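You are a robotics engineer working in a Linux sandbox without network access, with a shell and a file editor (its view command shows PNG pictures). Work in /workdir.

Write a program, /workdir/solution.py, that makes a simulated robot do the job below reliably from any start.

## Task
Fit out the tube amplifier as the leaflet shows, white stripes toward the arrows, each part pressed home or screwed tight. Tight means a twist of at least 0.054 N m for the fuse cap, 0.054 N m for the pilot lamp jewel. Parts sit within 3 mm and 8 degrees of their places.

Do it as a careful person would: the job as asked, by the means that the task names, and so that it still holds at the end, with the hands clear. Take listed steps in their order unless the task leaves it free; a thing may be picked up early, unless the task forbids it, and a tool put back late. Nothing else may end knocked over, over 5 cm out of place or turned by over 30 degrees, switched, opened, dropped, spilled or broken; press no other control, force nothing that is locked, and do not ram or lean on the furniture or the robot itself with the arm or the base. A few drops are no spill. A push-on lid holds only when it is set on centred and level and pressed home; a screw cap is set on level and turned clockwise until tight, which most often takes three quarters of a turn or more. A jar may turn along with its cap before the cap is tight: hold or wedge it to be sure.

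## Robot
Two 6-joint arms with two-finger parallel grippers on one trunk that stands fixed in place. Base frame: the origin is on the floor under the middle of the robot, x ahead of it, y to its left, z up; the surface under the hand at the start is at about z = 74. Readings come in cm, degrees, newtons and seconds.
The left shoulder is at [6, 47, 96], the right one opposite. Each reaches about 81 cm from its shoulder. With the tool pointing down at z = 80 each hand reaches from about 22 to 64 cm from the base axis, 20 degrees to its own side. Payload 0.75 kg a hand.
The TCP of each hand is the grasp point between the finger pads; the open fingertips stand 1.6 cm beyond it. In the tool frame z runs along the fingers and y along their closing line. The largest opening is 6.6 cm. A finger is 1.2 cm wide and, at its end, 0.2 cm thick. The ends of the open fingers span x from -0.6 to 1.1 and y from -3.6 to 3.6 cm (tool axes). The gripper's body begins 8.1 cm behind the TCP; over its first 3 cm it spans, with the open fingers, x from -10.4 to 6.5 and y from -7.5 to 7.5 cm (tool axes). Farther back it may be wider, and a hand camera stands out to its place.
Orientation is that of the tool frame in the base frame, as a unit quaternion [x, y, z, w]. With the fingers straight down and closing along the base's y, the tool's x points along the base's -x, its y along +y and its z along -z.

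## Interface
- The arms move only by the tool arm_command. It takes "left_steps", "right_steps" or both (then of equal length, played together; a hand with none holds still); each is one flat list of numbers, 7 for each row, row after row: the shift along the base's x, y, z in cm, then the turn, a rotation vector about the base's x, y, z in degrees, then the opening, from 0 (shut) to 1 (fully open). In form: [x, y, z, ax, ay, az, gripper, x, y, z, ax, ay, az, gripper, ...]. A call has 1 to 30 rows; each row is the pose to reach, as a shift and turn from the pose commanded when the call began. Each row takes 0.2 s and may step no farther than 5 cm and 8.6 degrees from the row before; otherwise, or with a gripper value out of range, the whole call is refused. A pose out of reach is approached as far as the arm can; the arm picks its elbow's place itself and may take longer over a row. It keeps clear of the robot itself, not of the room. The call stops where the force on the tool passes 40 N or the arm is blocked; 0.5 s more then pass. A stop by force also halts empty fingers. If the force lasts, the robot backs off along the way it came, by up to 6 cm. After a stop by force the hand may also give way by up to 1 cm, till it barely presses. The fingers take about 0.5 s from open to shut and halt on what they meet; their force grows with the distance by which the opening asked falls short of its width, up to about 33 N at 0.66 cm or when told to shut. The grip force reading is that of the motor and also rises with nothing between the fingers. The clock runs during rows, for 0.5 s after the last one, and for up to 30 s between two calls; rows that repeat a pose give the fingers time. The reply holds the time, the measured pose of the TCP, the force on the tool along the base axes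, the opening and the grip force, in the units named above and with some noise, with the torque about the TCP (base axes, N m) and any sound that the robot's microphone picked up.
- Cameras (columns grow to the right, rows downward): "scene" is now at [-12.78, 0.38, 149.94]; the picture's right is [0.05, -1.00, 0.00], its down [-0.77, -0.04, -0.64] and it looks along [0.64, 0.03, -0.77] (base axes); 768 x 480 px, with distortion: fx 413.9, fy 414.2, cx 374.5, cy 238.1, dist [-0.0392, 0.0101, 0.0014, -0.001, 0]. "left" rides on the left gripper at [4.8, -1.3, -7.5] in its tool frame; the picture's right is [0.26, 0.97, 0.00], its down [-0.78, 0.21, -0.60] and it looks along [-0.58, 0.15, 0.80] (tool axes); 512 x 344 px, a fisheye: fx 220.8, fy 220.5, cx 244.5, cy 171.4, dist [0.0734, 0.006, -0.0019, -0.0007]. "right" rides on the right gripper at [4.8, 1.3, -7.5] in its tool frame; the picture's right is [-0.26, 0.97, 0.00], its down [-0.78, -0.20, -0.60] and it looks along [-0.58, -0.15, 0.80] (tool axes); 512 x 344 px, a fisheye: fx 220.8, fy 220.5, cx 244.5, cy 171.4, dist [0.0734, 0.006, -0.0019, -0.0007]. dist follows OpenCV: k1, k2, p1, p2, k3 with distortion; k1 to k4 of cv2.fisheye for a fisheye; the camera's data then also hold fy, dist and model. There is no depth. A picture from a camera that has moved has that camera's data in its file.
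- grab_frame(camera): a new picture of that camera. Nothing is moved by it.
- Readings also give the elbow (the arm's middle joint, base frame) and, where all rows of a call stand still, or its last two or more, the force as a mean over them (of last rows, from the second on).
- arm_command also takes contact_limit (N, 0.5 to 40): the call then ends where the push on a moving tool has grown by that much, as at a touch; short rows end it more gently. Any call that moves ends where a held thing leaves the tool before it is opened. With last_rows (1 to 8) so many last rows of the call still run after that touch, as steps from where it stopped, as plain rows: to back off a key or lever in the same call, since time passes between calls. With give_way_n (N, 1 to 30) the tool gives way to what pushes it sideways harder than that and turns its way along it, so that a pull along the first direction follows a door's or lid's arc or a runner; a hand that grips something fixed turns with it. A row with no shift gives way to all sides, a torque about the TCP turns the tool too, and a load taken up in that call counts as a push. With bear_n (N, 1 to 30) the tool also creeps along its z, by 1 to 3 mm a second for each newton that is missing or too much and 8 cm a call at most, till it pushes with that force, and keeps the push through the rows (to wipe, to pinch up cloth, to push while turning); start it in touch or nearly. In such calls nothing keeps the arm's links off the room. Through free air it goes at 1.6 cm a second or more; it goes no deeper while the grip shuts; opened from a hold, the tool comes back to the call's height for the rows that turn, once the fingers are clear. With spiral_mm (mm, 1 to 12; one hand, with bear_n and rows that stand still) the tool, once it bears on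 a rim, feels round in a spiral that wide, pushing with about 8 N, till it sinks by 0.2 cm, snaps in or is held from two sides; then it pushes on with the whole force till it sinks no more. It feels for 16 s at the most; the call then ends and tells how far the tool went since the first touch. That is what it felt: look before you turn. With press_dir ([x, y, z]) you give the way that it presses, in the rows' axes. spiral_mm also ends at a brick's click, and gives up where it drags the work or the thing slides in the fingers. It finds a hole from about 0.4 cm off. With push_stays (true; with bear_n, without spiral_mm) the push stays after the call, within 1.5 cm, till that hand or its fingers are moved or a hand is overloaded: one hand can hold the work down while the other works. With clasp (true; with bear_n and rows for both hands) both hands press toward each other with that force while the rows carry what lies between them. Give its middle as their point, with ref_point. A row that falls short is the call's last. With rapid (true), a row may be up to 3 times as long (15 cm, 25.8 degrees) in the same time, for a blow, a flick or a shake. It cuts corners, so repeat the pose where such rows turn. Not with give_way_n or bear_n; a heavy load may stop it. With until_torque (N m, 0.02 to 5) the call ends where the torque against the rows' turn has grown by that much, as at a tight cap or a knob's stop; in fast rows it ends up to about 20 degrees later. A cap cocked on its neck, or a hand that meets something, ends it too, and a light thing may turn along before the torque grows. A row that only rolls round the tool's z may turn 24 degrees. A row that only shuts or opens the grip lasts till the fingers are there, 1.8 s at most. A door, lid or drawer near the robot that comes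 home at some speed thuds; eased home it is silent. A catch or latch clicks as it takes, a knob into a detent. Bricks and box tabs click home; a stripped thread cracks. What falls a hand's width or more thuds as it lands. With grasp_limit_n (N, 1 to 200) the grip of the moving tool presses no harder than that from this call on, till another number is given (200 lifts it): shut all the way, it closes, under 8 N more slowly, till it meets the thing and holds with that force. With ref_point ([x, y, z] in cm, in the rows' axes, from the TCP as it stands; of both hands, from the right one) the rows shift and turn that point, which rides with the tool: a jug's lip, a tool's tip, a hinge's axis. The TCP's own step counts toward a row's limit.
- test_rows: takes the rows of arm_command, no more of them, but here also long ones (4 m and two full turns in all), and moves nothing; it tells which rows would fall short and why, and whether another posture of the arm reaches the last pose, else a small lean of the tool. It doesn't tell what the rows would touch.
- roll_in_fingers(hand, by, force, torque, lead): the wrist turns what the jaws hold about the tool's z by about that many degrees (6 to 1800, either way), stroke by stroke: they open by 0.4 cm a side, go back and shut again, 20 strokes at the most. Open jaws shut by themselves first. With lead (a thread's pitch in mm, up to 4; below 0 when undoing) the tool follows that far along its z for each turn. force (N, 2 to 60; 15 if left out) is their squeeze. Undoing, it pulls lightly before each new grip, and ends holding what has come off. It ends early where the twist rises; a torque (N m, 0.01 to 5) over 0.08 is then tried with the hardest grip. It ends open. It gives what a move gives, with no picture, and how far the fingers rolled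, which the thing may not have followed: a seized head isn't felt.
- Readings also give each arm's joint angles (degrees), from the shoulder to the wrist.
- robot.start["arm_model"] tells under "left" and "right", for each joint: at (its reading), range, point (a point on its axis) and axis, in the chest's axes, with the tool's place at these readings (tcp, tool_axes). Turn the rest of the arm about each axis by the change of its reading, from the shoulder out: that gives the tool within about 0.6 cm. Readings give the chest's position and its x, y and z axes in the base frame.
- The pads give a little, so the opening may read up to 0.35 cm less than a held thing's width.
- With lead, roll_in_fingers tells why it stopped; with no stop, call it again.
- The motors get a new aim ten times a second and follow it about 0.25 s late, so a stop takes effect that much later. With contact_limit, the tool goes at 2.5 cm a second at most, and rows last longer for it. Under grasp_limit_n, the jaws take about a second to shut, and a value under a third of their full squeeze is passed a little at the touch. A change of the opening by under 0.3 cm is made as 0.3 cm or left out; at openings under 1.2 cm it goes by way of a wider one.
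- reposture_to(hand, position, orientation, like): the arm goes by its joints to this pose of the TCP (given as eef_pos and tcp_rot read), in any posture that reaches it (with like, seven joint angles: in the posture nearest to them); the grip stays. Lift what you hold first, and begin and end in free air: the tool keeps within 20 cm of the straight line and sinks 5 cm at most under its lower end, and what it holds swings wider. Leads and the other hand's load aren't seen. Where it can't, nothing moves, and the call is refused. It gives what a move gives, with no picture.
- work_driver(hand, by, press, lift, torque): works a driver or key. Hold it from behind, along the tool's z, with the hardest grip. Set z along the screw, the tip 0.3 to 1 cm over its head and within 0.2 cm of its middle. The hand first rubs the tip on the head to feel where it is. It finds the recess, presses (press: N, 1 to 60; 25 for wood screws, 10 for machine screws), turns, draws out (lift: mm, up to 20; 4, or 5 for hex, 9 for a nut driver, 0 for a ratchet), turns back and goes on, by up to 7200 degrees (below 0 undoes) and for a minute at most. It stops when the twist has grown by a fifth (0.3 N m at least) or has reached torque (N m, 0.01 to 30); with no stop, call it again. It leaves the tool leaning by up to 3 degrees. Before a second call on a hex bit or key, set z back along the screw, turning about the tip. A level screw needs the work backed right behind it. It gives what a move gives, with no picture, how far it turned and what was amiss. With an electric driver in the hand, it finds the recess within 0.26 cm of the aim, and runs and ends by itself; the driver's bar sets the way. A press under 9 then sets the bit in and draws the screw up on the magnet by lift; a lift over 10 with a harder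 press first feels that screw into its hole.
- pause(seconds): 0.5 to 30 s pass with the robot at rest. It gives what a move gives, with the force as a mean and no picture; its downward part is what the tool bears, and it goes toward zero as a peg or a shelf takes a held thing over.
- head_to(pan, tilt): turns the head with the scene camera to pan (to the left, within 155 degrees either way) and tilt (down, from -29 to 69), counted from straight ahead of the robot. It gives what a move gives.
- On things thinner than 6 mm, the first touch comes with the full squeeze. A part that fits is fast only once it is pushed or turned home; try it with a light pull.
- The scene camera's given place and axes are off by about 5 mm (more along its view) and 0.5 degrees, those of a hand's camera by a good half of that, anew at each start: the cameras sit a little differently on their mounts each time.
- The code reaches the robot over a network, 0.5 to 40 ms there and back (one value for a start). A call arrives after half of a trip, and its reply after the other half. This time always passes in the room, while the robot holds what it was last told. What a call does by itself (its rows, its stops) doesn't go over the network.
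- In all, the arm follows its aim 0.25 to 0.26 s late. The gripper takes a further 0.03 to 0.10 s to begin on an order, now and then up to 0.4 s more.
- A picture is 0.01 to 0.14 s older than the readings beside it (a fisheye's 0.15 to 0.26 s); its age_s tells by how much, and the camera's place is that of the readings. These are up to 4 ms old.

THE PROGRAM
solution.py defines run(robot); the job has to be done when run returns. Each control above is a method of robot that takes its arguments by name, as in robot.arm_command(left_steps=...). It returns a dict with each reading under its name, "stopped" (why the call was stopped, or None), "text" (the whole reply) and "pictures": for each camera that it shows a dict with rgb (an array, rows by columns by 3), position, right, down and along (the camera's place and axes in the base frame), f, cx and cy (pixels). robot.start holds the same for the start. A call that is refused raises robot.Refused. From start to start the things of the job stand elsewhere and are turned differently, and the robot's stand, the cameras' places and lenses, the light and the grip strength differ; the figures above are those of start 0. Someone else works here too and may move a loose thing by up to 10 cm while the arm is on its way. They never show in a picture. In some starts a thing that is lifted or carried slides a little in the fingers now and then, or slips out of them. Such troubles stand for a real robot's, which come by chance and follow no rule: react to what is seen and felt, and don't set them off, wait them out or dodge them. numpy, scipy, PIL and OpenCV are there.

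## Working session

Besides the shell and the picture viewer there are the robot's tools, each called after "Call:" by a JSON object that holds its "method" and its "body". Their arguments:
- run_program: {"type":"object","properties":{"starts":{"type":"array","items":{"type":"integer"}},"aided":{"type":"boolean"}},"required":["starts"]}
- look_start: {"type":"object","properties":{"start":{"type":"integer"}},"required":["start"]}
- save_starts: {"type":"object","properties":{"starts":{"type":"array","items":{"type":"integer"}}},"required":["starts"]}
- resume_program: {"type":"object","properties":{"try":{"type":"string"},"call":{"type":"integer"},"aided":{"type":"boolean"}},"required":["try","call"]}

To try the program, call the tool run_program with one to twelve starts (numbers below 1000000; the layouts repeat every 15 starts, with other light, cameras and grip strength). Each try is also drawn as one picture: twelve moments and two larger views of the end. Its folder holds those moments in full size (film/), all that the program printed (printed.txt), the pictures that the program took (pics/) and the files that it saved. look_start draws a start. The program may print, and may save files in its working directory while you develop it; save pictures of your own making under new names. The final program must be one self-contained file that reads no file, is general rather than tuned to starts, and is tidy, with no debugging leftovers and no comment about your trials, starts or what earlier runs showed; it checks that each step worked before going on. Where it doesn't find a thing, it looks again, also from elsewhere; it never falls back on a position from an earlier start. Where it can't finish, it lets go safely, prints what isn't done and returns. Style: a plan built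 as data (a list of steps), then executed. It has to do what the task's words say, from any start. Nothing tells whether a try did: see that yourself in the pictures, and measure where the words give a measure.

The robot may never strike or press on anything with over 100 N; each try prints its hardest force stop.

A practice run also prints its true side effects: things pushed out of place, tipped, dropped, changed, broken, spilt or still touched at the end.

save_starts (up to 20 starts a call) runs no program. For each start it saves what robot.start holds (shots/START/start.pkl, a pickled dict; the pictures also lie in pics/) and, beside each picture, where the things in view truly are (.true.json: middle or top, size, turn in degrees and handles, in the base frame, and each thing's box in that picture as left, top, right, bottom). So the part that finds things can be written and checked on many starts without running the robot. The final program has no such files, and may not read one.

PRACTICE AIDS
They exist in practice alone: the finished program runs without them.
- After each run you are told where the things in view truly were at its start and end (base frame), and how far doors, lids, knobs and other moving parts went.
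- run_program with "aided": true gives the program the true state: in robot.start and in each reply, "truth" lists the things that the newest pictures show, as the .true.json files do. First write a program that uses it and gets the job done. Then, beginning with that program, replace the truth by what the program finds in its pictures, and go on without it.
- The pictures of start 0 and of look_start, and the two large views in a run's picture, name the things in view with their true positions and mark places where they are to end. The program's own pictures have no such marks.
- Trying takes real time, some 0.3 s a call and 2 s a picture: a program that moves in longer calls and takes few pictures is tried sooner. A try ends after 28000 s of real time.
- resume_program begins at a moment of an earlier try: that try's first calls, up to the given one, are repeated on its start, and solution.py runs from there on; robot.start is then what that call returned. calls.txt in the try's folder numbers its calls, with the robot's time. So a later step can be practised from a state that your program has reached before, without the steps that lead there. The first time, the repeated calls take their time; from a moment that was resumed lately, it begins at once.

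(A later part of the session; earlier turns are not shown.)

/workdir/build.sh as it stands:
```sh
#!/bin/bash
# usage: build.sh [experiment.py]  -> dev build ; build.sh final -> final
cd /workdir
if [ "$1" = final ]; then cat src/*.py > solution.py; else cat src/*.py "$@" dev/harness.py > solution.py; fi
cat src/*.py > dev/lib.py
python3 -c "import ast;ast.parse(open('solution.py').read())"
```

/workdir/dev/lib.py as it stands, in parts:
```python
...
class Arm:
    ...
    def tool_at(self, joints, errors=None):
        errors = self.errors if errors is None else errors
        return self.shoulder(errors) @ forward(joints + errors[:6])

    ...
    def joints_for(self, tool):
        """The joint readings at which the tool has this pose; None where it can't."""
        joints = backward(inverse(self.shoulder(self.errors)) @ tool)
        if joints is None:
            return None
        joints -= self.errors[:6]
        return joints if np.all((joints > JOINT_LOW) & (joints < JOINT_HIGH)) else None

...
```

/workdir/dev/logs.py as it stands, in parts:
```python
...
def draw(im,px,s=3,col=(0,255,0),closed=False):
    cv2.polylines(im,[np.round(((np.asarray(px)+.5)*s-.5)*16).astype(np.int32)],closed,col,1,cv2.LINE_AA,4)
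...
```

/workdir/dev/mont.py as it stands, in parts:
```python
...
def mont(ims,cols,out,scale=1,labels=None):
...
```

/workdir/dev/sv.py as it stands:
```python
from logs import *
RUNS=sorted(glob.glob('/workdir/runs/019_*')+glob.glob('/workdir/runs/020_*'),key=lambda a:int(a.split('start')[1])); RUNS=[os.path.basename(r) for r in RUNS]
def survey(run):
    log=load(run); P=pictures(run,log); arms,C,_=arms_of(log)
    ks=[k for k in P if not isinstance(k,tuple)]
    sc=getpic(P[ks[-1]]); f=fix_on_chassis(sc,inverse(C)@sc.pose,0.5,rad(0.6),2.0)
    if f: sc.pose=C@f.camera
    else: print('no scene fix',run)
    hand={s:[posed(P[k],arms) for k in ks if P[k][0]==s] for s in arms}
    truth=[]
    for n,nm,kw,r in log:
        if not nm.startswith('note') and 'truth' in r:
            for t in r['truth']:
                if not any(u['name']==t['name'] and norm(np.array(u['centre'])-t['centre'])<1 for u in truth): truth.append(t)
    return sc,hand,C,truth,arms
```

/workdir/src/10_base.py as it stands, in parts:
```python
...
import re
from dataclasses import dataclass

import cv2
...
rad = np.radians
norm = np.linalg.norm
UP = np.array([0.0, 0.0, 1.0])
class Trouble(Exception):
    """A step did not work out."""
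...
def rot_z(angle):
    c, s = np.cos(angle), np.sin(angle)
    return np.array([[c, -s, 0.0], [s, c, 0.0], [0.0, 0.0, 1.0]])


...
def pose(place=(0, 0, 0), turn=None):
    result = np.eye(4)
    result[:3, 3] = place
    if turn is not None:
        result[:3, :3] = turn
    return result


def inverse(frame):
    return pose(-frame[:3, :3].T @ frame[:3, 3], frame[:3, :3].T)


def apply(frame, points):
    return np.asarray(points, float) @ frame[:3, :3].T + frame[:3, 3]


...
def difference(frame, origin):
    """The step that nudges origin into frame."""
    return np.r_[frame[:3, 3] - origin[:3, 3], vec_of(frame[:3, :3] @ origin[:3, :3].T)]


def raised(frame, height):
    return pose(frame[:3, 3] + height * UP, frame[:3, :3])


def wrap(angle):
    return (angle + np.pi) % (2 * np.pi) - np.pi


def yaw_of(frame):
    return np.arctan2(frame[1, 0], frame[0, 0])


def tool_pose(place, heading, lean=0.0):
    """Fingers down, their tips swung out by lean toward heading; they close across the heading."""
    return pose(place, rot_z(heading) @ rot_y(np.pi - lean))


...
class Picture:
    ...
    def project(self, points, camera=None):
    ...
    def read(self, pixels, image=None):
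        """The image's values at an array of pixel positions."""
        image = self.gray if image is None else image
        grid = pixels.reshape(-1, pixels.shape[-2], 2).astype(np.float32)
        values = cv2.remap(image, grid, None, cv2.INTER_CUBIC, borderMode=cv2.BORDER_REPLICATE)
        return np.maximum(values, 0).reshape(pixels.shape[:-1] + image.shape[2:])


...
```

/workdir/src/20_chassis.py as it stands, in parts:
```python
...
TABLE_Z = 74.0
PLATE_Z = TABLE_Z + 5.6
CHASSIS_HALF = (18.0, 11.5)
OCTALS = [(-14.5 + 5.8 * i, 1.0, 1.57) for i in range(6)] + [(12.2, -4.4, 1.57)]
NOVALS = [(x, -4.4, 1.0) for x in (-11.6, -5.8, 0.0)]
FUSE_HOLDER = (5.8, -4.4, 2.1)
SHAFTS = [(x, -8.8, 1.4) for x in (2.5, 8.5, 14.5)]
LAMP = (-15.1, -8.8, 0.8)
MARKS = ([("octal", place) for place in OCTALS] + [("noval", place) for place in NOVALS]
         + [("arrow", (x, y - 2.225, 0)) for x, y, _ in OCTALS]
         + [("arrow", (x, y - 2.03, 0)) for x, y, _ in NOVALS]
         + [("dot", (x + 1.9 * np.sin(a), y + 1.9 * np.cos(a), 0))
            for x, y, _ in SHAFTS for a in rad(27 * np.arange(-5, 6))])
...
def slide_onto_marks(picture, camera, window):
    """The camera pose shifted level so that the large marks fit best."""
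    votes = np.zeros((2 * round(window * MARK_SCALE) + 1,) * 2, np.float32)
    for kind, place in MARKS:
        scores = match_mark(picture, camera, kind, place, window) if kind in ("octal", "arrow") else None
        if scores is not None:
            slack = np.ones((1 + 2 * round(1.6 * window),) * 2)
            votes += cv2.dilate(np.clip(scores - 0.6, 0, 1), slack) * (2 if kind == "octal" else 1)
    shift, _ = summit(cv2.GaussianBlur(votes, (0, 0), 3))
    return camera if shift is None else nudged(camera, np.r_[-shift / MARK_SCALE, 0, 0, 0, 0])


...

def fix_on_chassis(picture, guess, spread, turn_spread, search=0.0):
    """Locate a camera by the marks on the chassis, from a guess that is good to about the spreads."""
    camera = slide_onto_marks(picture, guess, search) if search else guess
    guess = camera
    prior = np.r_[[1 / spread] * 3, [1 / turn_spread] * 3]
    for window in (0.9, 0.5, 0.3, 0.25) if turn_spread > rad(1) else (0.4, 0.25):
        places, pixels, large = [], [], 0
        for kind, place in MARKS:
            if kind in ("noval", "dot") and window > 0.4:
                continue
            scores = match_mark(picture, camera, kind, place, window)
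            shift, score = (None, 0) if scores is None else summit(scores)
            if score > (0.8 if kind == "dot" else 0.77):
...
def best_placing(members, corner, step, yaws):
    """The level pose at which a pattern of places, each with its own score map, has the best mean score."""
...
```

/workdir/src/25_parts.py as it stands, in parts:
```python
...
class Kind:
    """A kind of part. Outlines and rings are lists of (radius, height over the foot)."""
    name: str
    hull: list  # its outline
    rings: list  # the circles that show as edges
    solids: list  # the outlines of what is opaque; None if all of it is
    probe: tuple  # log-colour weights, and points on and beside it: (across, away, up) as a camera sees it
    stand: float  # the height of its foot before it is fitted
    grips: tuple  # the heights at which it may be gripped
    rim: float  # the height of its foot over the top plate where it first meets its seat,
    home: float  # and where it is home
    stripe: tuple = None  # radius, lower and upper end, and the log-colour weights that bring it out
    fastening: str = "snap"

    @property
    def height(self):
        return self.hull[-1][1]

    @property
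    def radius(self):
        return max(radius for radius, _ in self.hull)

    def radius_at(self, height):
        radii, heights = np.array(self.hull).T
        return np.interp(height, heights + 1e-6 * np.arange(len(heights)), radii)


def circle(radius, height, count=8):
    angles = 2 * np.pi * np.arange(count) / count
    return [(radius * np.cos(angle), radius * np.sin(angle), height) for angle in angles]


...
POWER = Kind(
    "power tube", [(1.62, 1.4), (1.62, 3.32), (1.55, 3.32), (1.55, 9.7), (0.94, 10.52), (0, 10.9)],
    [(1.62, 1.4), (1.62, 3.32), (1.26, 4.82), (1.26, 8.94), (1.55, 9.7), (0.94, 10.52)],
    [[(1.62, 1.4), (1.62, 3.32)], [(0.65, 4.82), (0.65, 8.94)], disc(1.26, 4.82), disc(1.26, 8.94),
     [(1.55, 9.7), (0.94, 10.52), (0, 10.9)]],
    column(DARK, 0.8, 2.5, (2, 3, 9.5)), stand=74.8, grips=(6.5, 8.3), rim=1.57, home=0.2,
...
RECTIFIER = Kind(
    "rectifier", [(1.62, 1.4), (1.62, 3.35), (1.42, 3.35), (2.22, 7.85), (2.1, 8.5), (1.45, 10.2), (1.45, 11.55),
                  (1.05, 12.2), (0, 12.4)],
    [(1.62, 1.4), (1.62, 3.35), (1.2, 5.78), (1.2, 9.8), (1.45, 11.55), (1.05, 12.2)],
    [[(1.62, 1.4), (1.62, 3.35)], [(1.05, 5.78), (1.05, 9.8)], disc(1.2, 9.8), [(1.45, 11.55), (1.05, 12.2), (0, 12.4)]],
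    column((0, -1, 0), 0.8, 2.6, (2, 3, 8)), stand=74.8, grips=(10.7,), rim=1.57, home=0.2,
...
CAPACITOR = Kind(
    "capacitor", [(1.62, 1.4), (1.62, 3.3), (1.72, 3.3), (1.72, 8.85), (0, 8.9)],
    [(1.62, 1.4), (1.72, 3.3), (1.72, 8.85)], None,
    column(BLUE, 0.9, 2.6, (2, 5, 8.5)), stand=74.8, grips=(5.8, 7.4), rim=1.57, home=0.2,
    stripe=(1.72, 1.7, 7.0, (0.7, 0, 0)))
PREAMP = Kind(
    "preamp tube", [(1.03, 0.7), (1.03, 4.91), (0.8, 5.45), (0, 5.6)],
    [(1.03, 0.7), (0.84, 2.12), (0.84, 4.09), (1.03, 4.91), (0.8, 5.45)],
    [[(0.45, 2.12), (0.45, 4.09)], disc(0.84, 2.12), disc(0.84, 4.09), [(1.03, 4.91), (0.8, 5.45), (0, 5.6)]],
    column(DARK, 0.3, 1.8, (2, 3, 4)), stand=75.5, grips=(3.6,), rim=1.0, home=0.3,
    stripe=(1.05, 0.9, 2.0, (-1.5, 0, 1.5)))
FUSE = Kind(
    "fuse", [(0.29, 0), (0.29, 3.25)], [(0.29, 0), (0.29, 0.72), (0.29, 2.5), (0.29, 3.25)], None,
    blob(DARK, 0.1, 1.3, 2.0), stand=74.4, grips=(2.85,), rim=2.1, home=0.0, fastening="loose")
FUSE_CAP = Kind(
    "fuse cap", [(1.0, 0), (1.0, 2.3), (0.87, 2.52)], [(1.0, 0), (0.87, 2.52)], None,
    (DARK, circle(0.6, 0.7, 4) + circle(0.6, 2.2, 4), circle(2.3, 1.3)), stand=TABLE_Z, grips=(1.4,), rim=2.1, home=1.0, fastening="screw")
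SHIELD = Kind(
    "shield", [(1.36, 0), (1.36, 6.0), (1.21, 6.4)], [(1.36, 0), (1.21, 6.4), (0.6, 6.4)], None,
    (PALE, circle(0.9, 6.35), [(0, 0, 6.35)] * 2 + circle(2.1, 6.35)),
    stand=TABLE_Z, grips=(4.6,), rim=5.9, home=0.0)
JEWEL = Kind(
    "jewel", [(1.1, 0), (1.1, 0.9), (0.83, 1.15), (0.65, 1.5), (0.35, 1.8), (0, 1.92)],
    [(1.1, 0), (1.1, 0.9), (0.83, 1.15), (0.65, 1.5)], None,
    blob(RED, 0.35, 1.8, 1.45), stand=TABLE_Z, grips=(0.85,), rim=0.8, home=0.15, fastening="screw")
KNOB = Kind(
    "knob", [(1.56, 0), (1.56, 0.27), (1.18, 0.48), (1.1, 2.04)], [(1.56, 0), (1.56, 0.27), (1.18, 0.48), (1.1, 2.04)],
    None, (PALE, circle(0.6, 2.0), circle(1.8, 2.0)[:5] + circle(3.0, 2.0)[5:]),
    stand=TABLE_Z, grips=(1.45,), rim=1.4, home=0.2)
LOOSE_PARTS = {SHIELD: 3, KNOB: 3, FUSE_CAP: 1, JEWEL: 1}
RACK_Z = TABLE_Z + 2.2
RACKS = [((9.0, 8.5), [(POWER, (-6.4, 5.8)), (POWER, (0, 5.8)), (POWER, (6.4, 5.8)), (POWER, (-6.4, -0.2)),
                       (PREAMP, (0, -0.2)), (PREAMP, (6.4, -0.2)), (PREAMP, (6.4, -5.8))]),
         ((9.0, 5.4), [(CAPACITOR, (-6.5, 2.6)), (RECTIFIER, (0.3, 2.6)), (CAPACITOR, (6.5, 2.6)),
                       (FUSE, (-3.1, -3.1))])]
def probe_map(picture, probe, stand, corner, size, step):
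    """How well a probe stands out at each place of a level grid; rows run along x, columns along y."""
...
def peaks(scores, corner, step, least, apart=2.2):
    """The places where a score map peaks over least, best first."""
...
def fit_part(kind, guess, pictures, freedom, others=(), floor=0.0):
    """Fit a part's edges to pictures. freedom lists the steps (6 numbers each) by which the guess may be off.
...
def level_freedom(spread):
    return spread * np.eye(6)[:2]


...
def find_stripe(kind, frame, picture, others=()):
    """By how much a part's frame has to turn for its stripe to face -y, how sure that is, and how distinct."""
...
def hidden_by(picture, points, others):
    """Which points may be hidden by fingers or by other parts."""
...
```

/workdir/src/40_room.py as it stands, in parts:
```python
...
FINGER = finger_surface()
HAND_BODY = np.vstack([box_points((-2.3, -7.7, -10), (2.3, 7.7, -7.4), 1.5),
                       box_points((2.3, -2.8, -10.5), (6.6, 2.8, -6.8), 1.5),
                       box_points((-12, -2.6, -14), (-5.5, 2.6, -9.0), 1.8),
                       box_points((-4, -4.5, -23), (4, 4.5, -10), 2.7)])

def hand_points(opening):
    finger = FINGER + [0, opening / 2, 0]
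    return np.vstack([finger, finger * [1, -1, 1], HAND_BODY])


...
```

View /workdir/v/a.png

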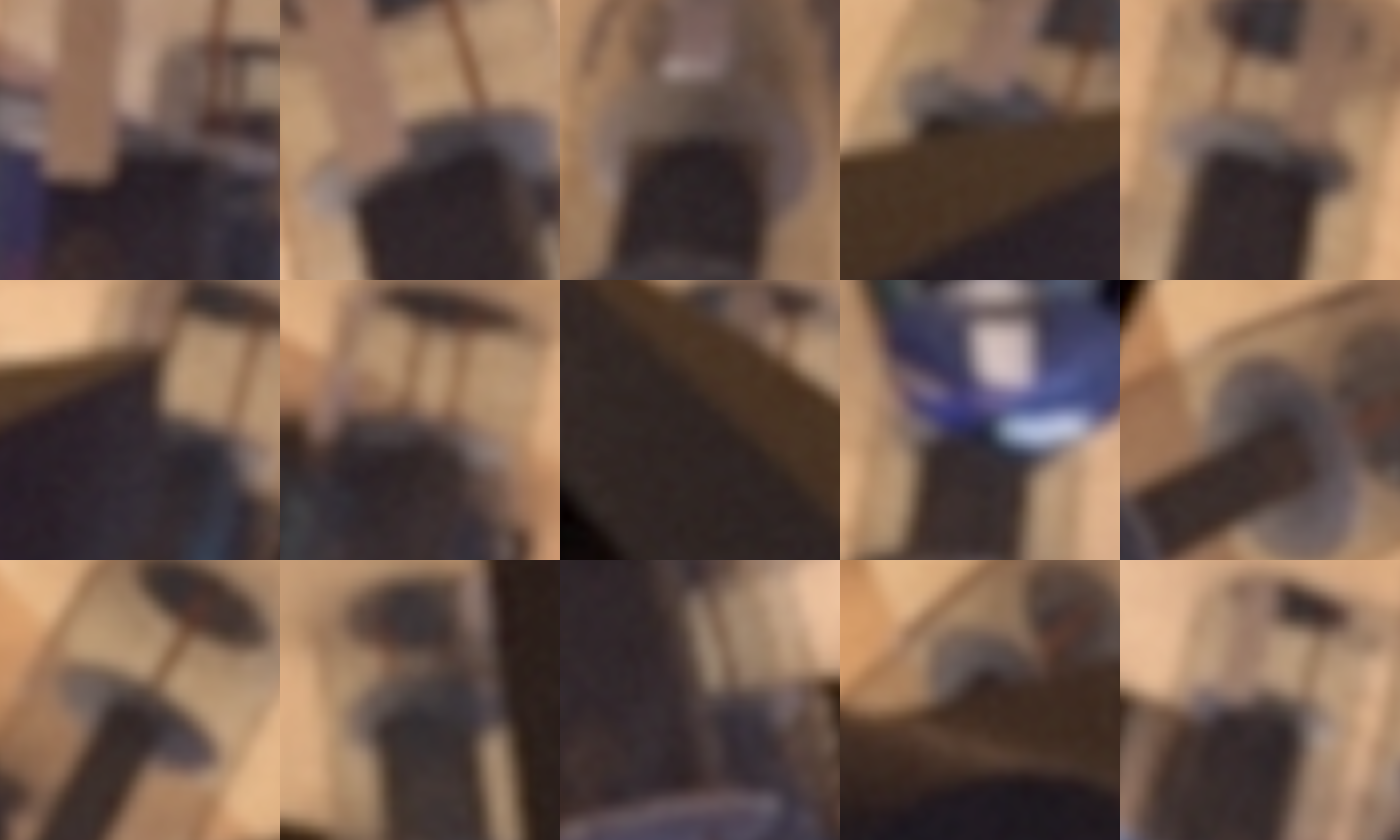

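```bash
cd /workdir && cat > dev/t4.py <<'E'
from sv import *
ims=[]
for r in RUNS:
    sc,hand,C,truth,arms=survey(r)
    im=np.clip(255*(sc.rgb[...,::-1]/255)**.75,0,255).astype(np.uint8).copy()
    for x in (60,70,80): draw(im,sc.project(np.array([[x,y,74] for y in range(-60,61,10)])),1,(0,255,0))
    for y in (-40,40): draw(im,sc.project(np.array([[x,y,74] for x in (20,80)])),1,(0,255,0))
    ims.append(im[30:360,90:700])
mont(ims,3,'v/a.png',labels=[int(r[-2:])%15 for r in RUNS])
E
python3 dev/t4.py
```

```text
(no output)
```

View /workdir/v/a.png

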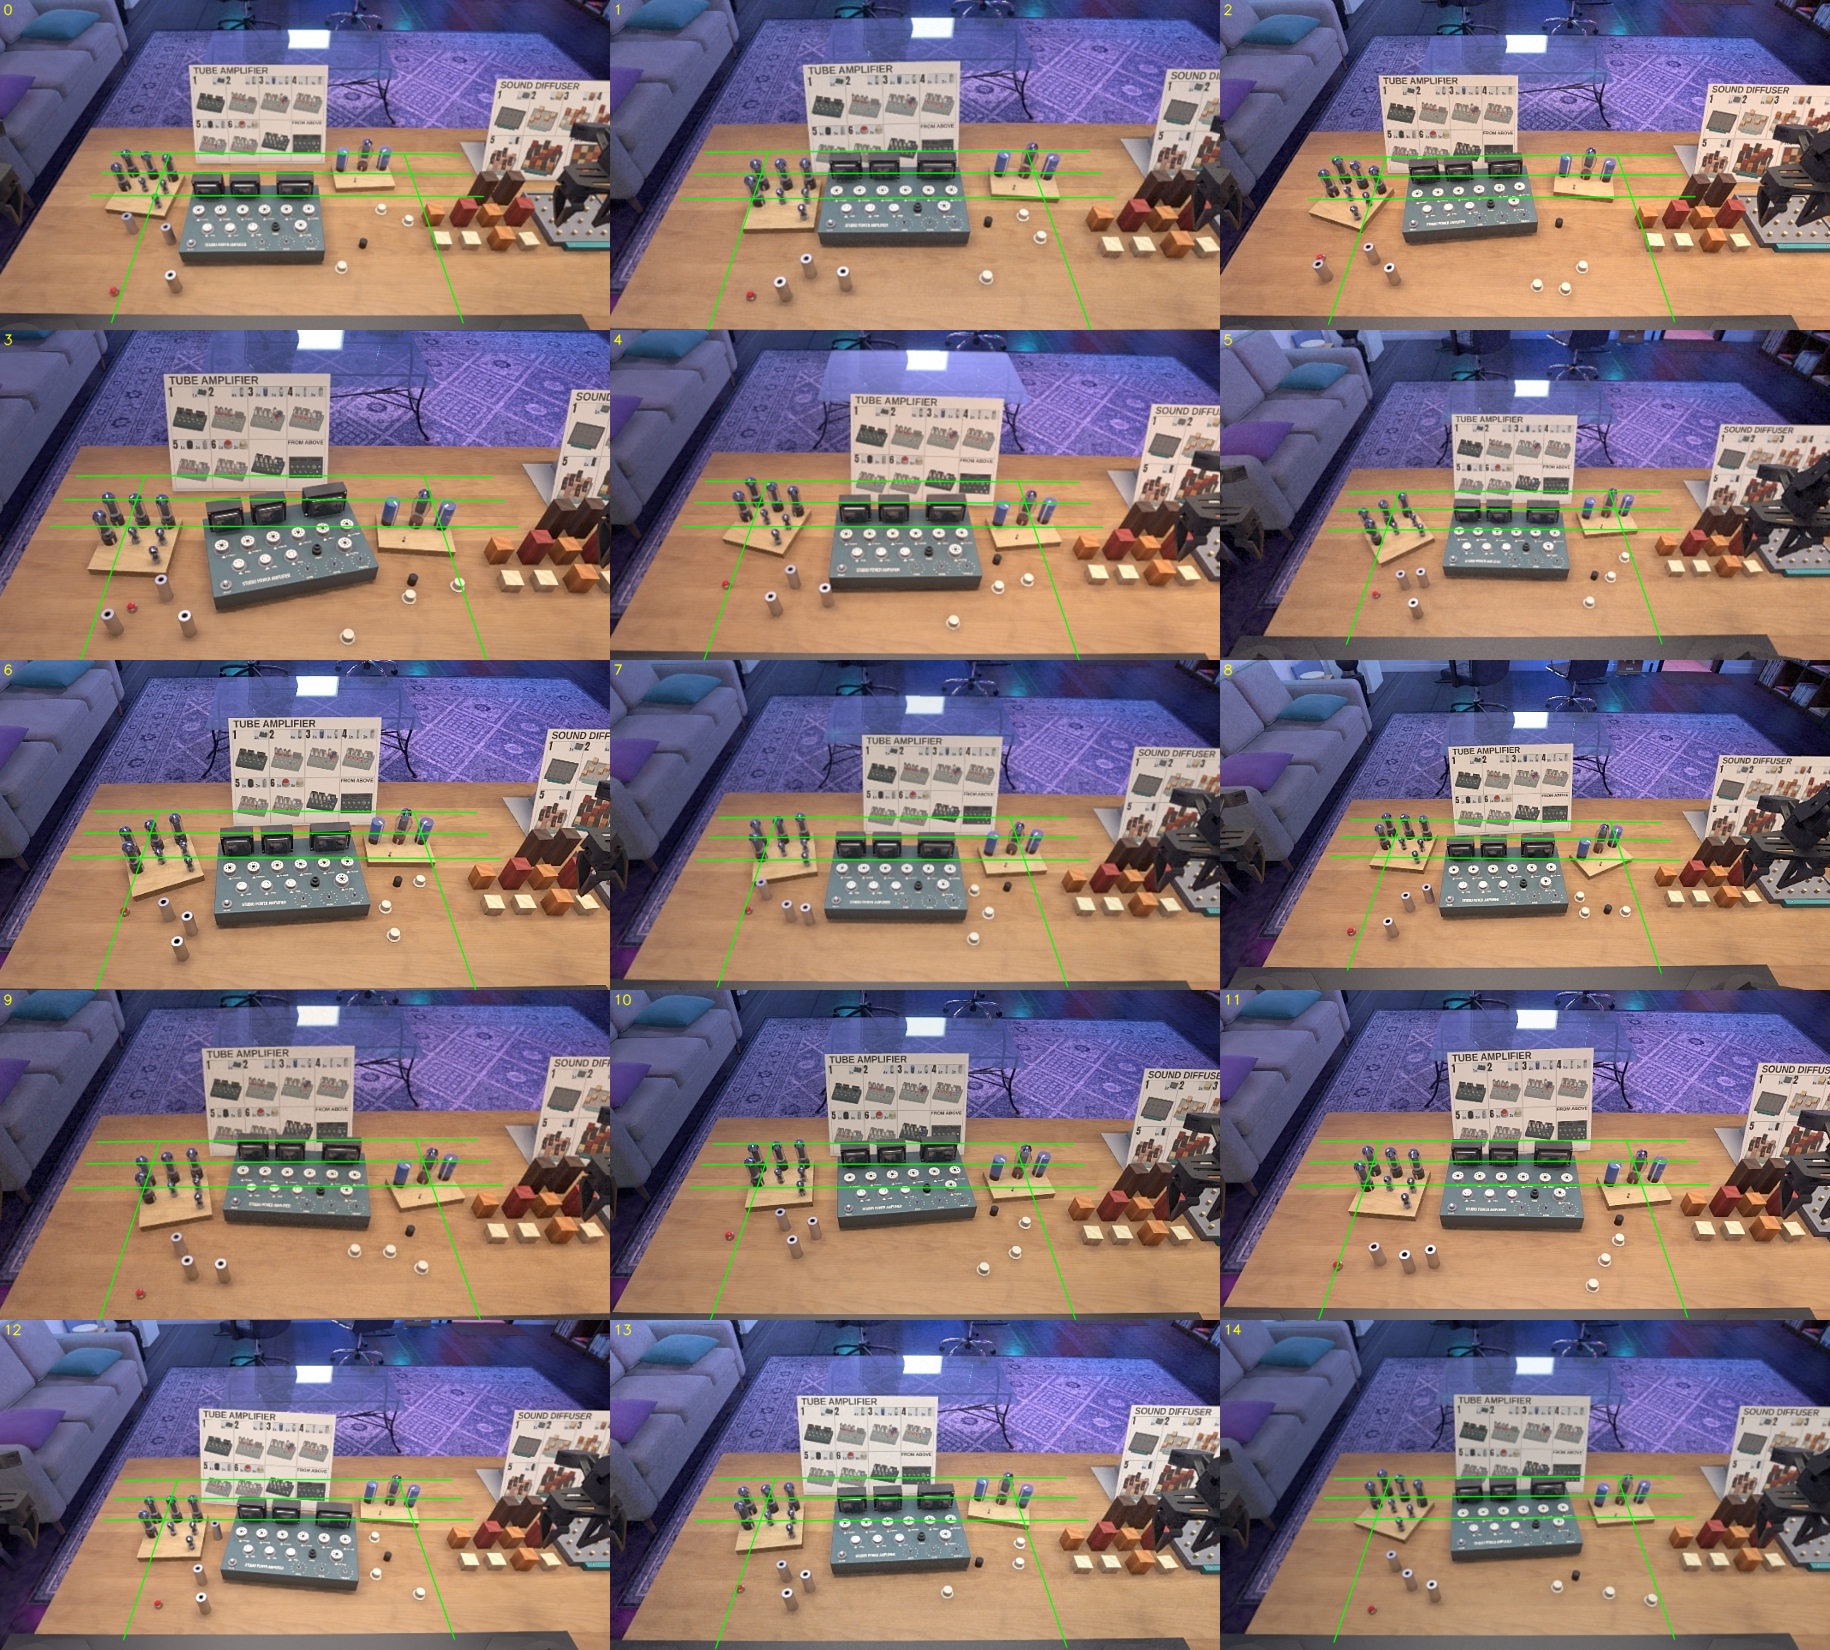

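```bash
cd /workdir && python3 - <<'E'
import re
s=open('src/10_base.py').read()
s=s.replace("from dataclasses import dataclass\n","from dataclasses import dataclass, field\n")
open('src/10_base.py','w').write(s)

s=open('src/20_chassis.py').read()
s=s.replace('''def fix_on_chassis(picture, guess, spread, turn_spread, search=0.0):
    """Locate a camera by the marks on the chassis, from a guess that is good to about the spreads."""
    camera = slide_onto_marks(picture, guess, search) if search else guess
    guess = camera
''','''def fix_on_chassis(picture, guess, spread, turn_spread, search=0.0, others=()):
    """Locate a camera by the marks on the chassis, from a guess that is good to about the spreads."""
    camera = slide_onto_marks(picture, guess, search) if search else guess
    guess = camera
    hidden = hidden_by(picture, apply(picture.pose @ inverse(guess), [place for _, place in MARKS]), others)
''')
s=s.replace('''        for kind, place in MARKS:
            if kind in ("noval", "dot") and window > 0.4:''','''        for kind, place in itertools.compress(MARKS, ~hidden):
            if kind in ("noval", "dot") and window > 0.4:''')
open('src/20_chassis.py','w').write(s)

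s=open('src/40_room.py').read()
s=s[:s.index('def hand_points')]+'''LEEWAY = np.r_[[0.25] * 2 * len(FINGER), [0.6] * len(HAND_BODY)]


def hand_points(opening):
    finger = FINGER + [0, opening / 2, 0]
    return np.vstack([finger, finger * [1, -1, 1], HAND_BODY])


def hull_points(kind):
    return np.vstack([circle(kind.radius_at(z) if z else kind.hull[0][0], z) for z in np.linspace(0, kind.height, 7)])


def outside(across, above):
    return np.where((across > 0) & (above > 0), np.hypot(across, above), np.maximum(across, above))


FLOOR_SLACK = 0.6


class Room:
    """The obstacles: upright posts (x, y, radius, top) and blocks (frame, half sizes, top).

    bounds holds the corners of the ground that the job's things take up; other things may stand beyond.
    """

    def __init__(self, posts, blocks, bounds):
        self.posts, self.blocks, self.bounds = np.array(posts, float).reshape(-1, 4), blocks, bounds

    def gaps(self, points):
        """How far each point is from the nearest obstacle."""
        gaps = points[:, 2] - TABLE_Z + FLOOR_SLACK
        low, high = points.min(axis=0) - 5, points.max(axis=0) + 5
        posts = self.posts[np.all((self.posts[:, :2] > low[:2]) & (self.posts[:, :2] < high[:2]), axis=1)
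                           & (self.posts[:, 3] > low[2])]
        if len(posts):
            across = np.hypot(points[:, :1] - posts[:, 0], points[:, 1:2] - posts[:, 1]) - posts[:, 2]
            gaps = np.minimum(gaps, outside(across, points[:, 2:] - posts[:, 3]).min(axis=1))
        for frame, half, top in self.blocks:
            if top > low[2]:
                local = abs((points[:, :2] - frame[:2, 3]) @ frame[:2, :2]) - half
                gaps = np.minimum(gaps, outside(outside(*local.T), points[:, 2] - top))
        return gaps

    def trespass(self, points):
        """How deep points reach into where a leaflet may lean (behind) or other work may lie (beside)."""
        (_, right), (back, left), height = *self.bounds, points[:, 2] - TABLE_Z
        behind = points[:, 0] - back - 2.5 - 0.25 * height
        beside = np.minimum(np.maximum(right - points[:, 1], points[:, 1] - left) - 4, 13 - height)
        return max(0.0, behind.max(), beside.max())


'''
open('src/40_room.py','w').write(s)
E
cat > src/50_bench.py <<'E'
# ---------------------------------------------------------------- what stands where

GROUND = (np.array([18.0, -60.0]), (62, 120), 0.3)  # the corner, size and step of the grid that is searched
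FIXTURES = ([(place, 1.7) for place in OCTALS] + [(place, 1.3) for place in NOVALS] + [(place, 0.3) for place in SHAFTS]
            + [(FUSE_HOLDER, 0.65), ((*FUSE_HOLDER[:2], 1.0), 1.1), ((*LAMP[:2], 1.2), 0.6)])
TRANSFORMERS = ((0, 8.4, 0), (17.5, 3.0), PLATE_Z + 6.7)
LEAST_FIT = 0.33


@dataclass(eq=False)
class Part:
    kind: Kind
    frame: np.ndarray
    sightings: list = field(default_factory=list)  # of its stripe: the frame's yaw, its spread, the strength
    fitted: bool = False

    @property
    def place(self):
        return self.frame[:3, 3]

    def posts(self):
        heights = np.linspace(self.kind.height - 0.05, 0, 16)
        radii = np.maximum.accumulate(self.kind.radius_at(heights - heights[-2] / 2))
        return [(*apply(self.frame, [0, 0, z])[:2], radius, self.place[2] + z)
                for z, radius, above in zip(heights, radii, np.r_[-1, radii]) if radius > above + 0.02]

    def sight_stripe(self, picture, others):
        turn, spread, strength = find_stripe(self.kind, self.frame, picture, others)
        if strength > 0.04 and spread < rad(4):
            self.sightings.append((yaw_of(self.frame) + turn, spread, strength))
            self.frame = pose(self.place, rot_z(self.stripe()[0]))

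    def stripe(self):
        """The yaw that most sightings of the stripe speak for, and by what lead over any other."""
        if not self.sightings:
            return yaw_of(self.frame), 0.0
        yaws, spreads, strengths = np.array(self.sightings).T
        agree = abs(wrap(yaws - yaws[:, None])) < rad(9)
        support = agree @ strengths
        best = np.argmax(support)
        yaw = yaws[best] + np.average(wrap(yaws - yaws[best]), weights=agree[best] * strengths / spreads ** 2)
        return yaw, support[best] - np.max(support[~agree[best]], initial=0)


def covered(places, frame, half):
    """Which level places lie on a rectangle."""
    return np.all(abs((places - frame[:2, 3]) @ frame[:2, :2]) < half, axis=-1)


class Bench:
    """What is known of the chassis, the racks and the parts."""

    def __init__(self):
        self.chassis, self.racks, self.parts = None, [], []

    def others(self, part):
        return [other for other in self.parts if other is not part]

    def waiting(self, kind):
        return [part for part in self.parts if part.kind is kind and not part.fitted]

    def room(self, without=None):
        posts = [(*apply(self.chassis, place)[:2], radius, PLATE_Z + place[2]) for place, radius in FIXTURES]
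        posts += [post for part in self.others(without) for post in part.posts()]
        blocks = [(self.chassis, CHASSIS_HALF, PLATE_Z - FLOOR_SLACK),
                  (self.chassis @ pose(TRANSFORMERS[0]), *TRANSFORMERS[1:])]
        blocks += [(frame, half, RACK_Z - FLOOR_SLACK) for frame, half in self.racks]
        return Room(posts, blocks, self.bounds)

    def find_racks(self, picture):
        """Find the racks by the pattern of the parts in them."""
        corner, size, step = GROUND
        places = corner + step * np.indices(np.round(np.array(size) / step).astype(int)).transpose(1, 2, 0)
        self.racks, parts = [], []
        for half, members in RACKS:
            free = ~np.any([covered(places, *ground) for ground in [(self.chassis, CHASSIS_HALF)] + self.racks], axis=0)
            maps = {kind: np.clip(probe_map(picture, kind.probe, kind.stand, *GROUND), 0, 1.1) * free
                    for kind in dict(members)}
            frame, score = best_placing([(maps[kind], place) for kind, place in members], corner, step,
                                        rad(np.arange(0, 360, 3)))
            if score < 0.45:
                raise Trouble("a rack of parts is not to be seen")
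            self.racks.append((frame, half))
            parts += [Part(kind, pose(apply(frame, [*place, kind.stand]))) for kind, place in members]
        for part in parts:
            part.frame = fit_part(part.kind, part.frame, [picture], level_freedom(0.3),
                                  [other for other in parts if other is not part], RACK_Z)[0]
        self.parts += parts

    def find_loose(self, picture, kind):
        """Add the parts of a kind that stand on the table and are not known yet."""
        corner, _, step = GROUND
        found = []
        for place, strength in peaks(probe_map(picture, kind.probe, kind.stand, *GROUND), corner, step, 0.25):
            if len(found) < 8 and not (any(covered(place, *ground) for ground in [(self.chassis, CHASSIS_HALF)] + self.racks)
                                       or any(norm(place - part.place[:2]) < 2 for part in self.parts)):
                frame, fit, _ = fit_part(kind, pose([*place, kind.stand]), [picture], level_freedom(0.25), self.parts)
                found.append((strength * fit ** 2, fit, frame))
        missing = LOOSE_PARTS[kind] - sum(part.kind is kind for part in self.parts)
        for _, fit, frame in sorted(found, key=lambda entry: -entry[0])[:missing]:
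            if fit > 0.62:
                self.parts.append(Part(kind, frame))

    def mark_bounds(self):
        corners = [apply(frame, [x * half[0], y * half[1], 0]) for frame, half in [(self.chassis, CHASSIS_HALF)] + self.racks
                   for x in (-1, 1) for y in (-1, 1)]
        places = np.array(corners + [part.place for part in self.parts])[:, :2]
        self.bounds = places.min(axis=0), places.max(axis=0)

    def locate(self, part, pictures, spread):
        """Improve the place of a standing part from close pictures; False if they don't show it there."""
        floor = RACK_Z if part.kind.stand > TABLE_Z else 0.0
        frame, fit, _ = fit_part(part.kind, part.frame, pictures, level_freedom(spread), self.others(part), floor)
        if fit > LEAST_FIT:
            part.frame = frame
        return fit > LEAST_FIT


E
cat > src/60_planning.py <<'E'
# ---------------------------------------------------------------- choosing grips and ways

LEANS, HEADINGS = rad(np.arange(-12, 67, 6)), rad(np.arange(-180, 180, 6))
HEADING_STEP = HEADINGS[1] - HEADINGS[0]
TWIST_COST = 3.0


@dataclass
class Grip:
    """How a hand takes an upright part: at which height over its foot, with what lean and heading."""
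    kind: Kind
    height: float
    lean: float
    heading: float

    @property
    def pad(self):
        """The point of the tool that lies on the part's axis."""
        return np.array([0.08 if self.kind.fastening == "screw" else 0.3, 0.0, 1.0])

    @property
    def width(self):
        return 2 * self.kind.radius_at(self.height)

    @property
    def opening(self):
        return self.width + 1.2

    @property
    def clear(self):
        """How far the hand has to rise to be clear of the part."""
        return self.kind.height - self.height + 2.2

    def tool(self, foot, turn=0.0):
        return tool_pose(foot + self.height * UP, self.heading + turn, self.lean) @ pose(-self.pad)


def awkwardness(arm, room, tool, opening, rise):
    """How badly a tool pose, entered from rise above, suits the arm and the room; infinite where it won't do."""
    joints = arm.joints_for(tool)
    if joints is None:
        return np.inf
    elbow, roll, pitch, spin = np.degrees(joints[2:])
    if elbow < 35 or pitch < 15 or abs(roll) > 110 or abs(spin) > 155 or arm.joints_for(raised(tool, rise)) is None:
        return np.inf
    points = apply(tool, hand_points(opening))
    gap = np.min(room.gaps(points) - LEEWAY)
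    if gap < 0:
        return np.inf
    return (max(0, 3 - elbow / 20) ** 2 + max(0, 2.6 - pitch / 15) ** 2 + (roll / 70) ** 2
            + max(0, 1.6 - 2.5 * gap) ** 2 + (room.trespass(points) / 1.5) ** 2)


def grip_at(kind, index):
    height, lean, heading = index
    return Grip(kind, kind.grips[height], LEANS[lean], HEADINGS[heading % len(HEADINGS)])


def grip_costs(arm, room, kind, foot):
    """The awkwardness of all grips of a part that stands on foot, by height, lean and heading."""
    costs = np.zeros((len(kind.grips), len(LEANS), len(HEADINGS)))
    for index in np.ndindex(costs.shape):
        grip = grip_at(kind, index)
        rise = max(grip.clear, kind.rim - kind.home + 3)
        costs[index] = (awkwardness(arm, room, grip.tool(foot), grip.opening, rise)
                        + ((grip.lean - kind.lean) / rad(40)) ** 2)
    return costs


def cheapest(costs):
    index = np.unravel_index(np.argmin(costs), costs.shape)
    return costs[index], index


def swept(costs, steps):
    """The worst cost on the way from each heading to the one so many steps on."""
    return np.max([np.roll(costs, -step, axis=2) for step in range(min(0, steps), max(0, steps) + 1)], axis=0)


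@dataclass
class Move:
    """Taking a part with a grip and turning it by an angle: on the way to its seat, or only where it stands."""
    cost: float
    part: Part
    grip: Grip
    turn: float
    in_place: bool = False


def plan_move(part, at_part, at_seat, seat):
    """The best next move for a part, from the costs of the grips where it stands and at its seat."""
    kind, count = part.kind, len(HEADINGS)
    if not kind.stripe:
        cost, index = cheapest(at_part + at_seat.min(axis=2, keepdims=True))
        return Move(cost, part, grip_at(kind, index), HEADINGS[np.argmin(at_seat[index[:2]])] - HEADINGS[index[2]])
    turn = wrap(yaw_of(seat) - yaw_of(part.frame))
    needed = round(turn / HEADING_STEP)
    direct = [cheapest(at_part + np.roll(at_seat, -steps, axis=2)) for steps in range(count)]
    moves = [Move(direct[needed % count][0], part, grip_at(kind, direct[needed % count][1]), turn)]
    further = np.arange(-count // 2, count // 2)
    for steps in [*range(-24, -1), *range(2, 25)]:
        cost, index = cheapest(swept(at_part, steps))
        rest = min(direct[(needed - steps - more) % count][0] + (2 * TWIST_COST + abs(more) if more else 0)
                   for more in further)
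        moves.append(Move(TWIST_COST + 0.5 * cost + rest, part, grip_at(kind, index), steps * HEADING_STEP, True))
    return min(moves, key=lambda move: move.cost)


def plumb_line(arm, tool, level):
    """The joints along a tool pose's plumb line, from there up to a level or as far as the arm gets."""
    line = []
    for rise in np.arange(0, max(level - tool[2, 3], 0) + 1.99, 2):
        joints = arm.joints_for(raised(tool, rise))
        if joints is None:
            break
        line.append(joints)
    return line


def find_way(arm, room, goal, points):
    """Three legs of joints that bring points of the tool clear of the room to a pose: up, across and down."""
    start, best = arm.tool, (-np.inf, None)
    for level in np.arange(max(start[2, 3], goal[2, 3]), 110, 2):
        up, down = plumb_line(arm, start, level) or [arm.joints], plumb_line(arm, goal, level)[::-1]
        if not down:
            raise Trouble(f"the {arm.side} arm can't reach there")
        shares = np.linspace(0, 1, 3 + int(norm(difference(goal, start) * [1, 1, 0, 10, 10, 10]) / 2))[:, None]
        for tuck in rad([0, 12, 24]):
            across = up[-1] + shares * (down[0] - up[-1]) + tuck * np.sin(np.pi * shares) * [0, -1, 1.3, 0, -0.3, 0]
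            wanted = np.minimum(2.2, 0.8 + 0.7 * np.minimum(np.arange(len(across)), np.arange(len(across))[::-1]))
            spare = np.inf
            for joints, gap in zip(across, wanted):
                placed = apply(arm.tool_at(joints), points)
                spare = min(spare, room.gaps(placed).min() - gap, 1.5 - room.trespass(placed) if gap > 2 else np.inf)
                if spare < best[0]:
                    break
            if spare >= 0:
                return up, list(across), down
            best = max(best, (spare, (up, list(across), down)), key=lambda entry: entry[0])
    if best[0] < -1.0:
        raise Trouble(f"there is no free way for the {arm.side} arm")
    return best[1]


E
python3 - <<'E'
s=open('/workdir/src/25_parts.py').read()
s=s.replace('''    fastening: str = "snap"
''','''    fastening: str = "snap"
    lean: float = rad(20)  # the lean of the hand that suits it best
''')
s=s.replace('rim=2.1, home=1.0, fastening="screw")','rim=2.1, home=1.0,\n    fastening="screw", lean=0.0)')
s=s.replace('rim=0.8, home=0.15, fastening="screw")','rim=0.8, home=0.15, fastening="screw", lean=0.0)')
open('/workdir/src/25_parts.py','w').write(s)
E
./build.sh && cat > dev/t5.py <<'E'
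from sv import *
import time
N={POWER:'power',RECTIFIER:'rectif',CAPACITOR:'capac',PREAMP:'preamp',SHIELD:'shield',KNOB:'knob',FUSE:'fuse'}
def bench_of(r):
    sc,hand,C,truth,arms=survey(r); b=Bench(); b.chassis=C
    b.find_racks(sc)
    for k in LOOSE_PARTS: b.find_loose(sc,k)
    b.mark_bounds(); return b,truth,arms,sc
if __name__=='__main__':
  import pickle; Kind.__reduce__=lambda s:(eval,('[k for k in (POWER,RECTIFIER,CAPACITOR,PREAMP,FUSE,FUSE_CAP,SHIELD,JEWEL,KNOB) if k.name==%r][0]'%s.name,))
  out={}
  for r in RUNS:
    t0=time.time(); b,truth,arms,sc=bench_of(r); c=[t for t in truth if 'chassis' in t['name']][0]; err={}
    for p in b.parts:
        ts=[t for t in truth if N.get(p.kind,'zzz') in t['name']]
        if ts:
            t=min(ts,key=lambda t:norm(p.place[:2]-t['centre'][:2])); d=norm(p.place[:2]-t['centre'][:2]-.7*(b.chassis[:2,3]-c['centre'][:2]))
            err.setdefault(N[p.kind],[]).append(round(float(d),1))
            if d<2 and p.kind.stripe: p.frame=pose(p.place,rot_z(rad(t['yaw'])))
            elif p.kind.stripe: p.frame=pose(p.place,rot_z(rad(-90)))
    print(r,len(b.parts),'%.1fs'%(time.time()-t0),err,[p.place[:2].round(0).tolist() for p in b.parts if p.kind in(FUSE_CAP,JEWEL)]); out[r]=(b,arms)
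  pickle.dump(out,open('/workdir/dev/benches.pkl','wb'))
E
python3 dev/t5.py
```

```text
019_start45 19 1.9s {'power': [0.3, 0.3, 0.2, 0.3], 'preamp': [0.0, 0.3, 0.1], 'capac': [0.3, 0.3], 'rectif': [0.4], 'fuse': [0.3], 'shield': [0.1, 0.1, 0.1], 'knob': [8.0, 0.1, 0.3]} [[41.0, -20.0], [27.0, 42.0]]
019_start46 19 2.1s {'power': [0.4, 0.4, 0.2, 0.3], 'preamp': [0.3, 0.1, 0.1], 'capac': [89.1, 88.8], 'rectif': [95.1], 'fuse': [85.4], 'shield': [0.1, 0.1, 0.2], 'knob': [0.1, 7.8, 0.2]} [[50.0, -23.0], [30.0, 33.0]]
019_start47 19 2.1s {'power': [0.7, 0.7, 0.5, 0.8], 'preamp': [0.4, 0.4, 0.4], 'capac': [0.3, 0.4], 'rectif': [0.3], 'fuse': [0.1], 'shield': [0.2, 0.3, 0.4], 'knob': [7.9, 0.1, 0.1]} [[49.0, -16.0], [38.0, 48.0]]
019_start48 18 2.2s {'power': [0.3, 0.3, 0.2, 0.2], 'preamp': [0.2, 0.1, 0.1], 'capac': [0.1, 0.1], 'rectif': [0.1], 'fuse': [0.2], 'shield': [0.1, 0.2, 0.2], 'knob': [0.1, 12.0, 0.0]} [[42.0, -29.0]]
020_start49 19 2.2s {'power': [0.8, 0.7, 0.6, 0.8], 'preamp': [0.5, 0.3, 0.3], 'capac': [0.1, 0.2], 'rectif': [0.0], 'fuse': [0.3], 'shield': [0.2, 0.3, 0.3], 'knob': [8.0, 0.2, 0.2]} [[47.0, -27.0], [40.0, 41.0]]
019_start50 19 2.2s {'power': [0.2, 0.3, 0.4, 0.2], 'preamp': [0.1, 0.0, 0.2], 'capac': [0.3, 0.2], 'rectif': [0.2], 'fuse': [0.2], 'shield': [0.0, 0.0, 0.1], 'knob': [9.6, 0.2, 0.2]} [[40.0, -26.0], [34.0, 36.0]]
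019_start51 19 2.2s {'power': [0.3, 0.4, 0.3, 0.2], 'preamp': [0.2, 0.2, 0.1], 'capac': [0.5, 0.7], 'rectif': [0.7], 'fuse': [0.5], 'shield': [0.2, 0.1, 0.1], 'knob': [0.7, 0.5, 7.5]} [[50.0, -29.0], [41.0, 39.0]]
019_start52 19 2.1s {'power': [0.3, 0.3, 0.4, 0.3], 'preamp': [0.1, 0.1, 0.3], 'capac': [0.2, 0.5], 'rectif': [0.3], 'fuse': [0.4], 'shield': [0.1, 0.1, 0.0], 'knob': [8.1, 0.0, 0.1]} [[48.0, -32.0], [41.0, 39.0]]
019_start53 19 2.2s {'power': [0.8, 0.6, 0.4, 0.7], 'preamp': [0.8, 0.6, 0.6], 'capac': [0.6, 0.7], 'rectif': [0.6], 'fuse': [0.4], 'shield': [0.5, 0.6, 0.6], 'knob': [0.4, 0.4, 12.1]} [[39.0, -30.0], [31.0, 42.0]]
020_start54 19 2.3s {'power': [0.2, 0.1, 0.1, 0.1], 'preamp': [0.3, 0.1, 0.1], 'capac': [0.3, 0.3], 'rectif': [0.4], 'fuse': [0.2], 'shield': [0.3, 0.2, 0.3], 'knob': [0.2, 0.3, 7.7]} [[44.0, -30.0], [27.0, 33.0]]
020_start55 19 2.1s {'power': [0.5, 0.4, 0.4, 0.4], 'preamp': [0.3, 0.3, 0.2], 'capac': [0.1, 0.2], 'rectif': [0.0], 'fuse': [0.2], 'shield': [0.1, 0.1, 0.0], 'knob': [9.9, 0.0, 0.0]} [[50.0, -27.0], [42.0, 42.0]]
020_start56 19 2.2s {'power': [0.7, 0.8, 0.6, 0.7], 'preamp': [0.5, 0.6, 0.3], 'capac': [0.1, 0.1], 'rectif': [0.1], 'fuse': [0.1], 'shield': [0.2, 0.1, 0.2], 'knob': [7.4, 0.1, 0.1]} [[46.0, -30.0], [33.0, 40.0]]
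020_start57 19 2.2s {'power': [0.3, 0.1, 0.3, 0.2], 'preamp': [0.4, 0.5, 0.3], 'capac': [0.1, 0.2], 'rectif': [0.3], 'fuse': [0.3], 'shield': [0.2, 0.2, 0.2], 'knob': [0.1, 12.1, 0.1]} [[44.0, -28.0], [29.0, 34.0]]
020_start58 19 2.3s {'power': [0.4, 0.3, 0.4, 0.4], 'preamp': [0.2, 0.1, 0.1], 'capac': [0.2, 0.2], 'rectif': [0.2], 'fuse': [0.3], 'shield': [0.1, 0.0, 0.0], 'knob': [7.3, 0.1, 0.1]} [[43.0, -23.0], [36.0, 39.0]]
020_start59 19 2.2s {'power': [0.5, 0.5, 0.4, 0.6], 'preamp': [0.4, 0.2, 0.2], 'capac': [0.2, 0.4], 'rectif': [0.2], 'fuse': [0.5], 'shield': [0.1, 0.1, 0.1], 'knob': [0.1, 0.2, 10.5]} [[38.0, -19.0], [28.0, 33.0]]
```

```bash
cd /workdir && cat > dev/t6.py <<'E'
from t5 import *
for r in RUNS:
    b,truth,arms,sc=bench_of(r)
    f=[fit_part(p.kind,p.frame,[sc],level_freedom(.2),b.others(p),RACK_Z if p.kind.stand>74 else 0)[1] for p in b.parts]
    print(r,np.array(f))
    if r.endswith('48'):
        for place,st in peaks(probe_map(sc,JEWEL.probe,74,*GROUND),GROUND[0],GROUND[2],.25):
            print(place,st,fit_part(JEWEL,pose([*place,74]),[sc],level_freedom(.25),b.parts)[1],fit_part(JEWEL,pose([*place,74]),[sc],level_freedom(.25))[1])
E
python3 dev/t6.py
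```

```text
019_start45 [0.58 0.67 0.59 0.66 0.61 0.66 0.61 0.78 0.7  0.84 0.74 0.91 0.91 0.84 0.87 0.89 0.88 0.88 0.68]
019_start46 [0.68 0.65 0.67 0.64 0.6  0.59 0.66 0.25 0.26 0.31 0.26 0.9  0.91 0.88 0.91 0.9  0.89 0.86 0.72]
019_start47 [0.68 0.67 0.67 0.72 0.66 0.7  0.75 0.86 0.74 0.83 0.78 0.92 0.92 0.88 0.91 0.91 0.91 0.89 0.7 ]
019_start48 [0.65 0.67 0.7  0.65 0.57 0.69 0.66 0.8  0.7  0.81 0.89 0.92 0.88 0.84 0.91 0.91 0.9  0.89]
[35.1 32.4] 1.096426 0.6027862668623786 0.6027862668623786
020_start49 [0.66 0.69 0.63 0.62 0.66 0.62 0.61 0.67 0.68 0.81 0.81 0.86 0.87 0.9  0.9  0.9  0.88 0.84 0.74]
019_start50 [0.66 0.65 0.64 0.64 0.59 0.64 0.6  0.64 0.72 0.82 0.76 0.89 0.88 0.88 0.88 0.89 0.88 0.84 0.69]
019_start51 [0.69 0.71 0.7  0.65 0.61 0.64 0.62 0.8  0.74 0.81 0.88 0.94 0.92 0.91 0.91 0.93 0.92 0.89 0.76]
019_start52 [0.66 0.66 0.61 0.61 0.54 0.63 0.61 0.62 0.71 0.75 0.82 0.86 0.83 0.79 0.92 0.9  0.9  0.82 0.66]
019_start53 [0.66 0.74 0.63 0.67 0.68 0.69 0.65 0.85 0.73 0.82 0.85 0.93 0.88 0.89 0.92 0.92 0.92 0.92 0.84]
020_start54 [0.65 0.66 0.69 0.64 0.57 0.58 0.63 0.72 0.7  0.81 0.82 0.9  0.9  0.82 0.92 0.9  0.92 0.86 0.64]
020_start55 [0.71 0.69 0.63 0.66 0.72 0.62 0.6  0.71 0.72 0.81 0.85 0.92 0.93 0.9  0.93 0.94 0.92 0.9  0.75]
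020_start56 [0.68 0.66 0.71 0.65 0.74 0.67 0.68 0.78 0.74 0.83 0.93 0.94 0.93 0.9  0.92 0.93 0.91 0.9  0.75]
020_start57 [0.64 0.7  0.61 0.7  0.58 0.58 0.69 0.85 0.71 0.83 0.77 0.91 0.88 0.86 0.9  0.93 0.89 0.88 0.71]
020_start58 [0.68 0.65 0.63 0.66 0.63 0.61 0.65 0.86 0.77 0.82 0.81 0.89 0.9  0.88 0.91 0.9  0.9  0.89 0.68]
020_start59 [0.59 0.7  0.6  0.66 0.63 0.65 0.64 0.63 0.7  0.8  0.73 0.88 0.87 0.78 0.87 0.89 0.9  0.88 0.64]
```

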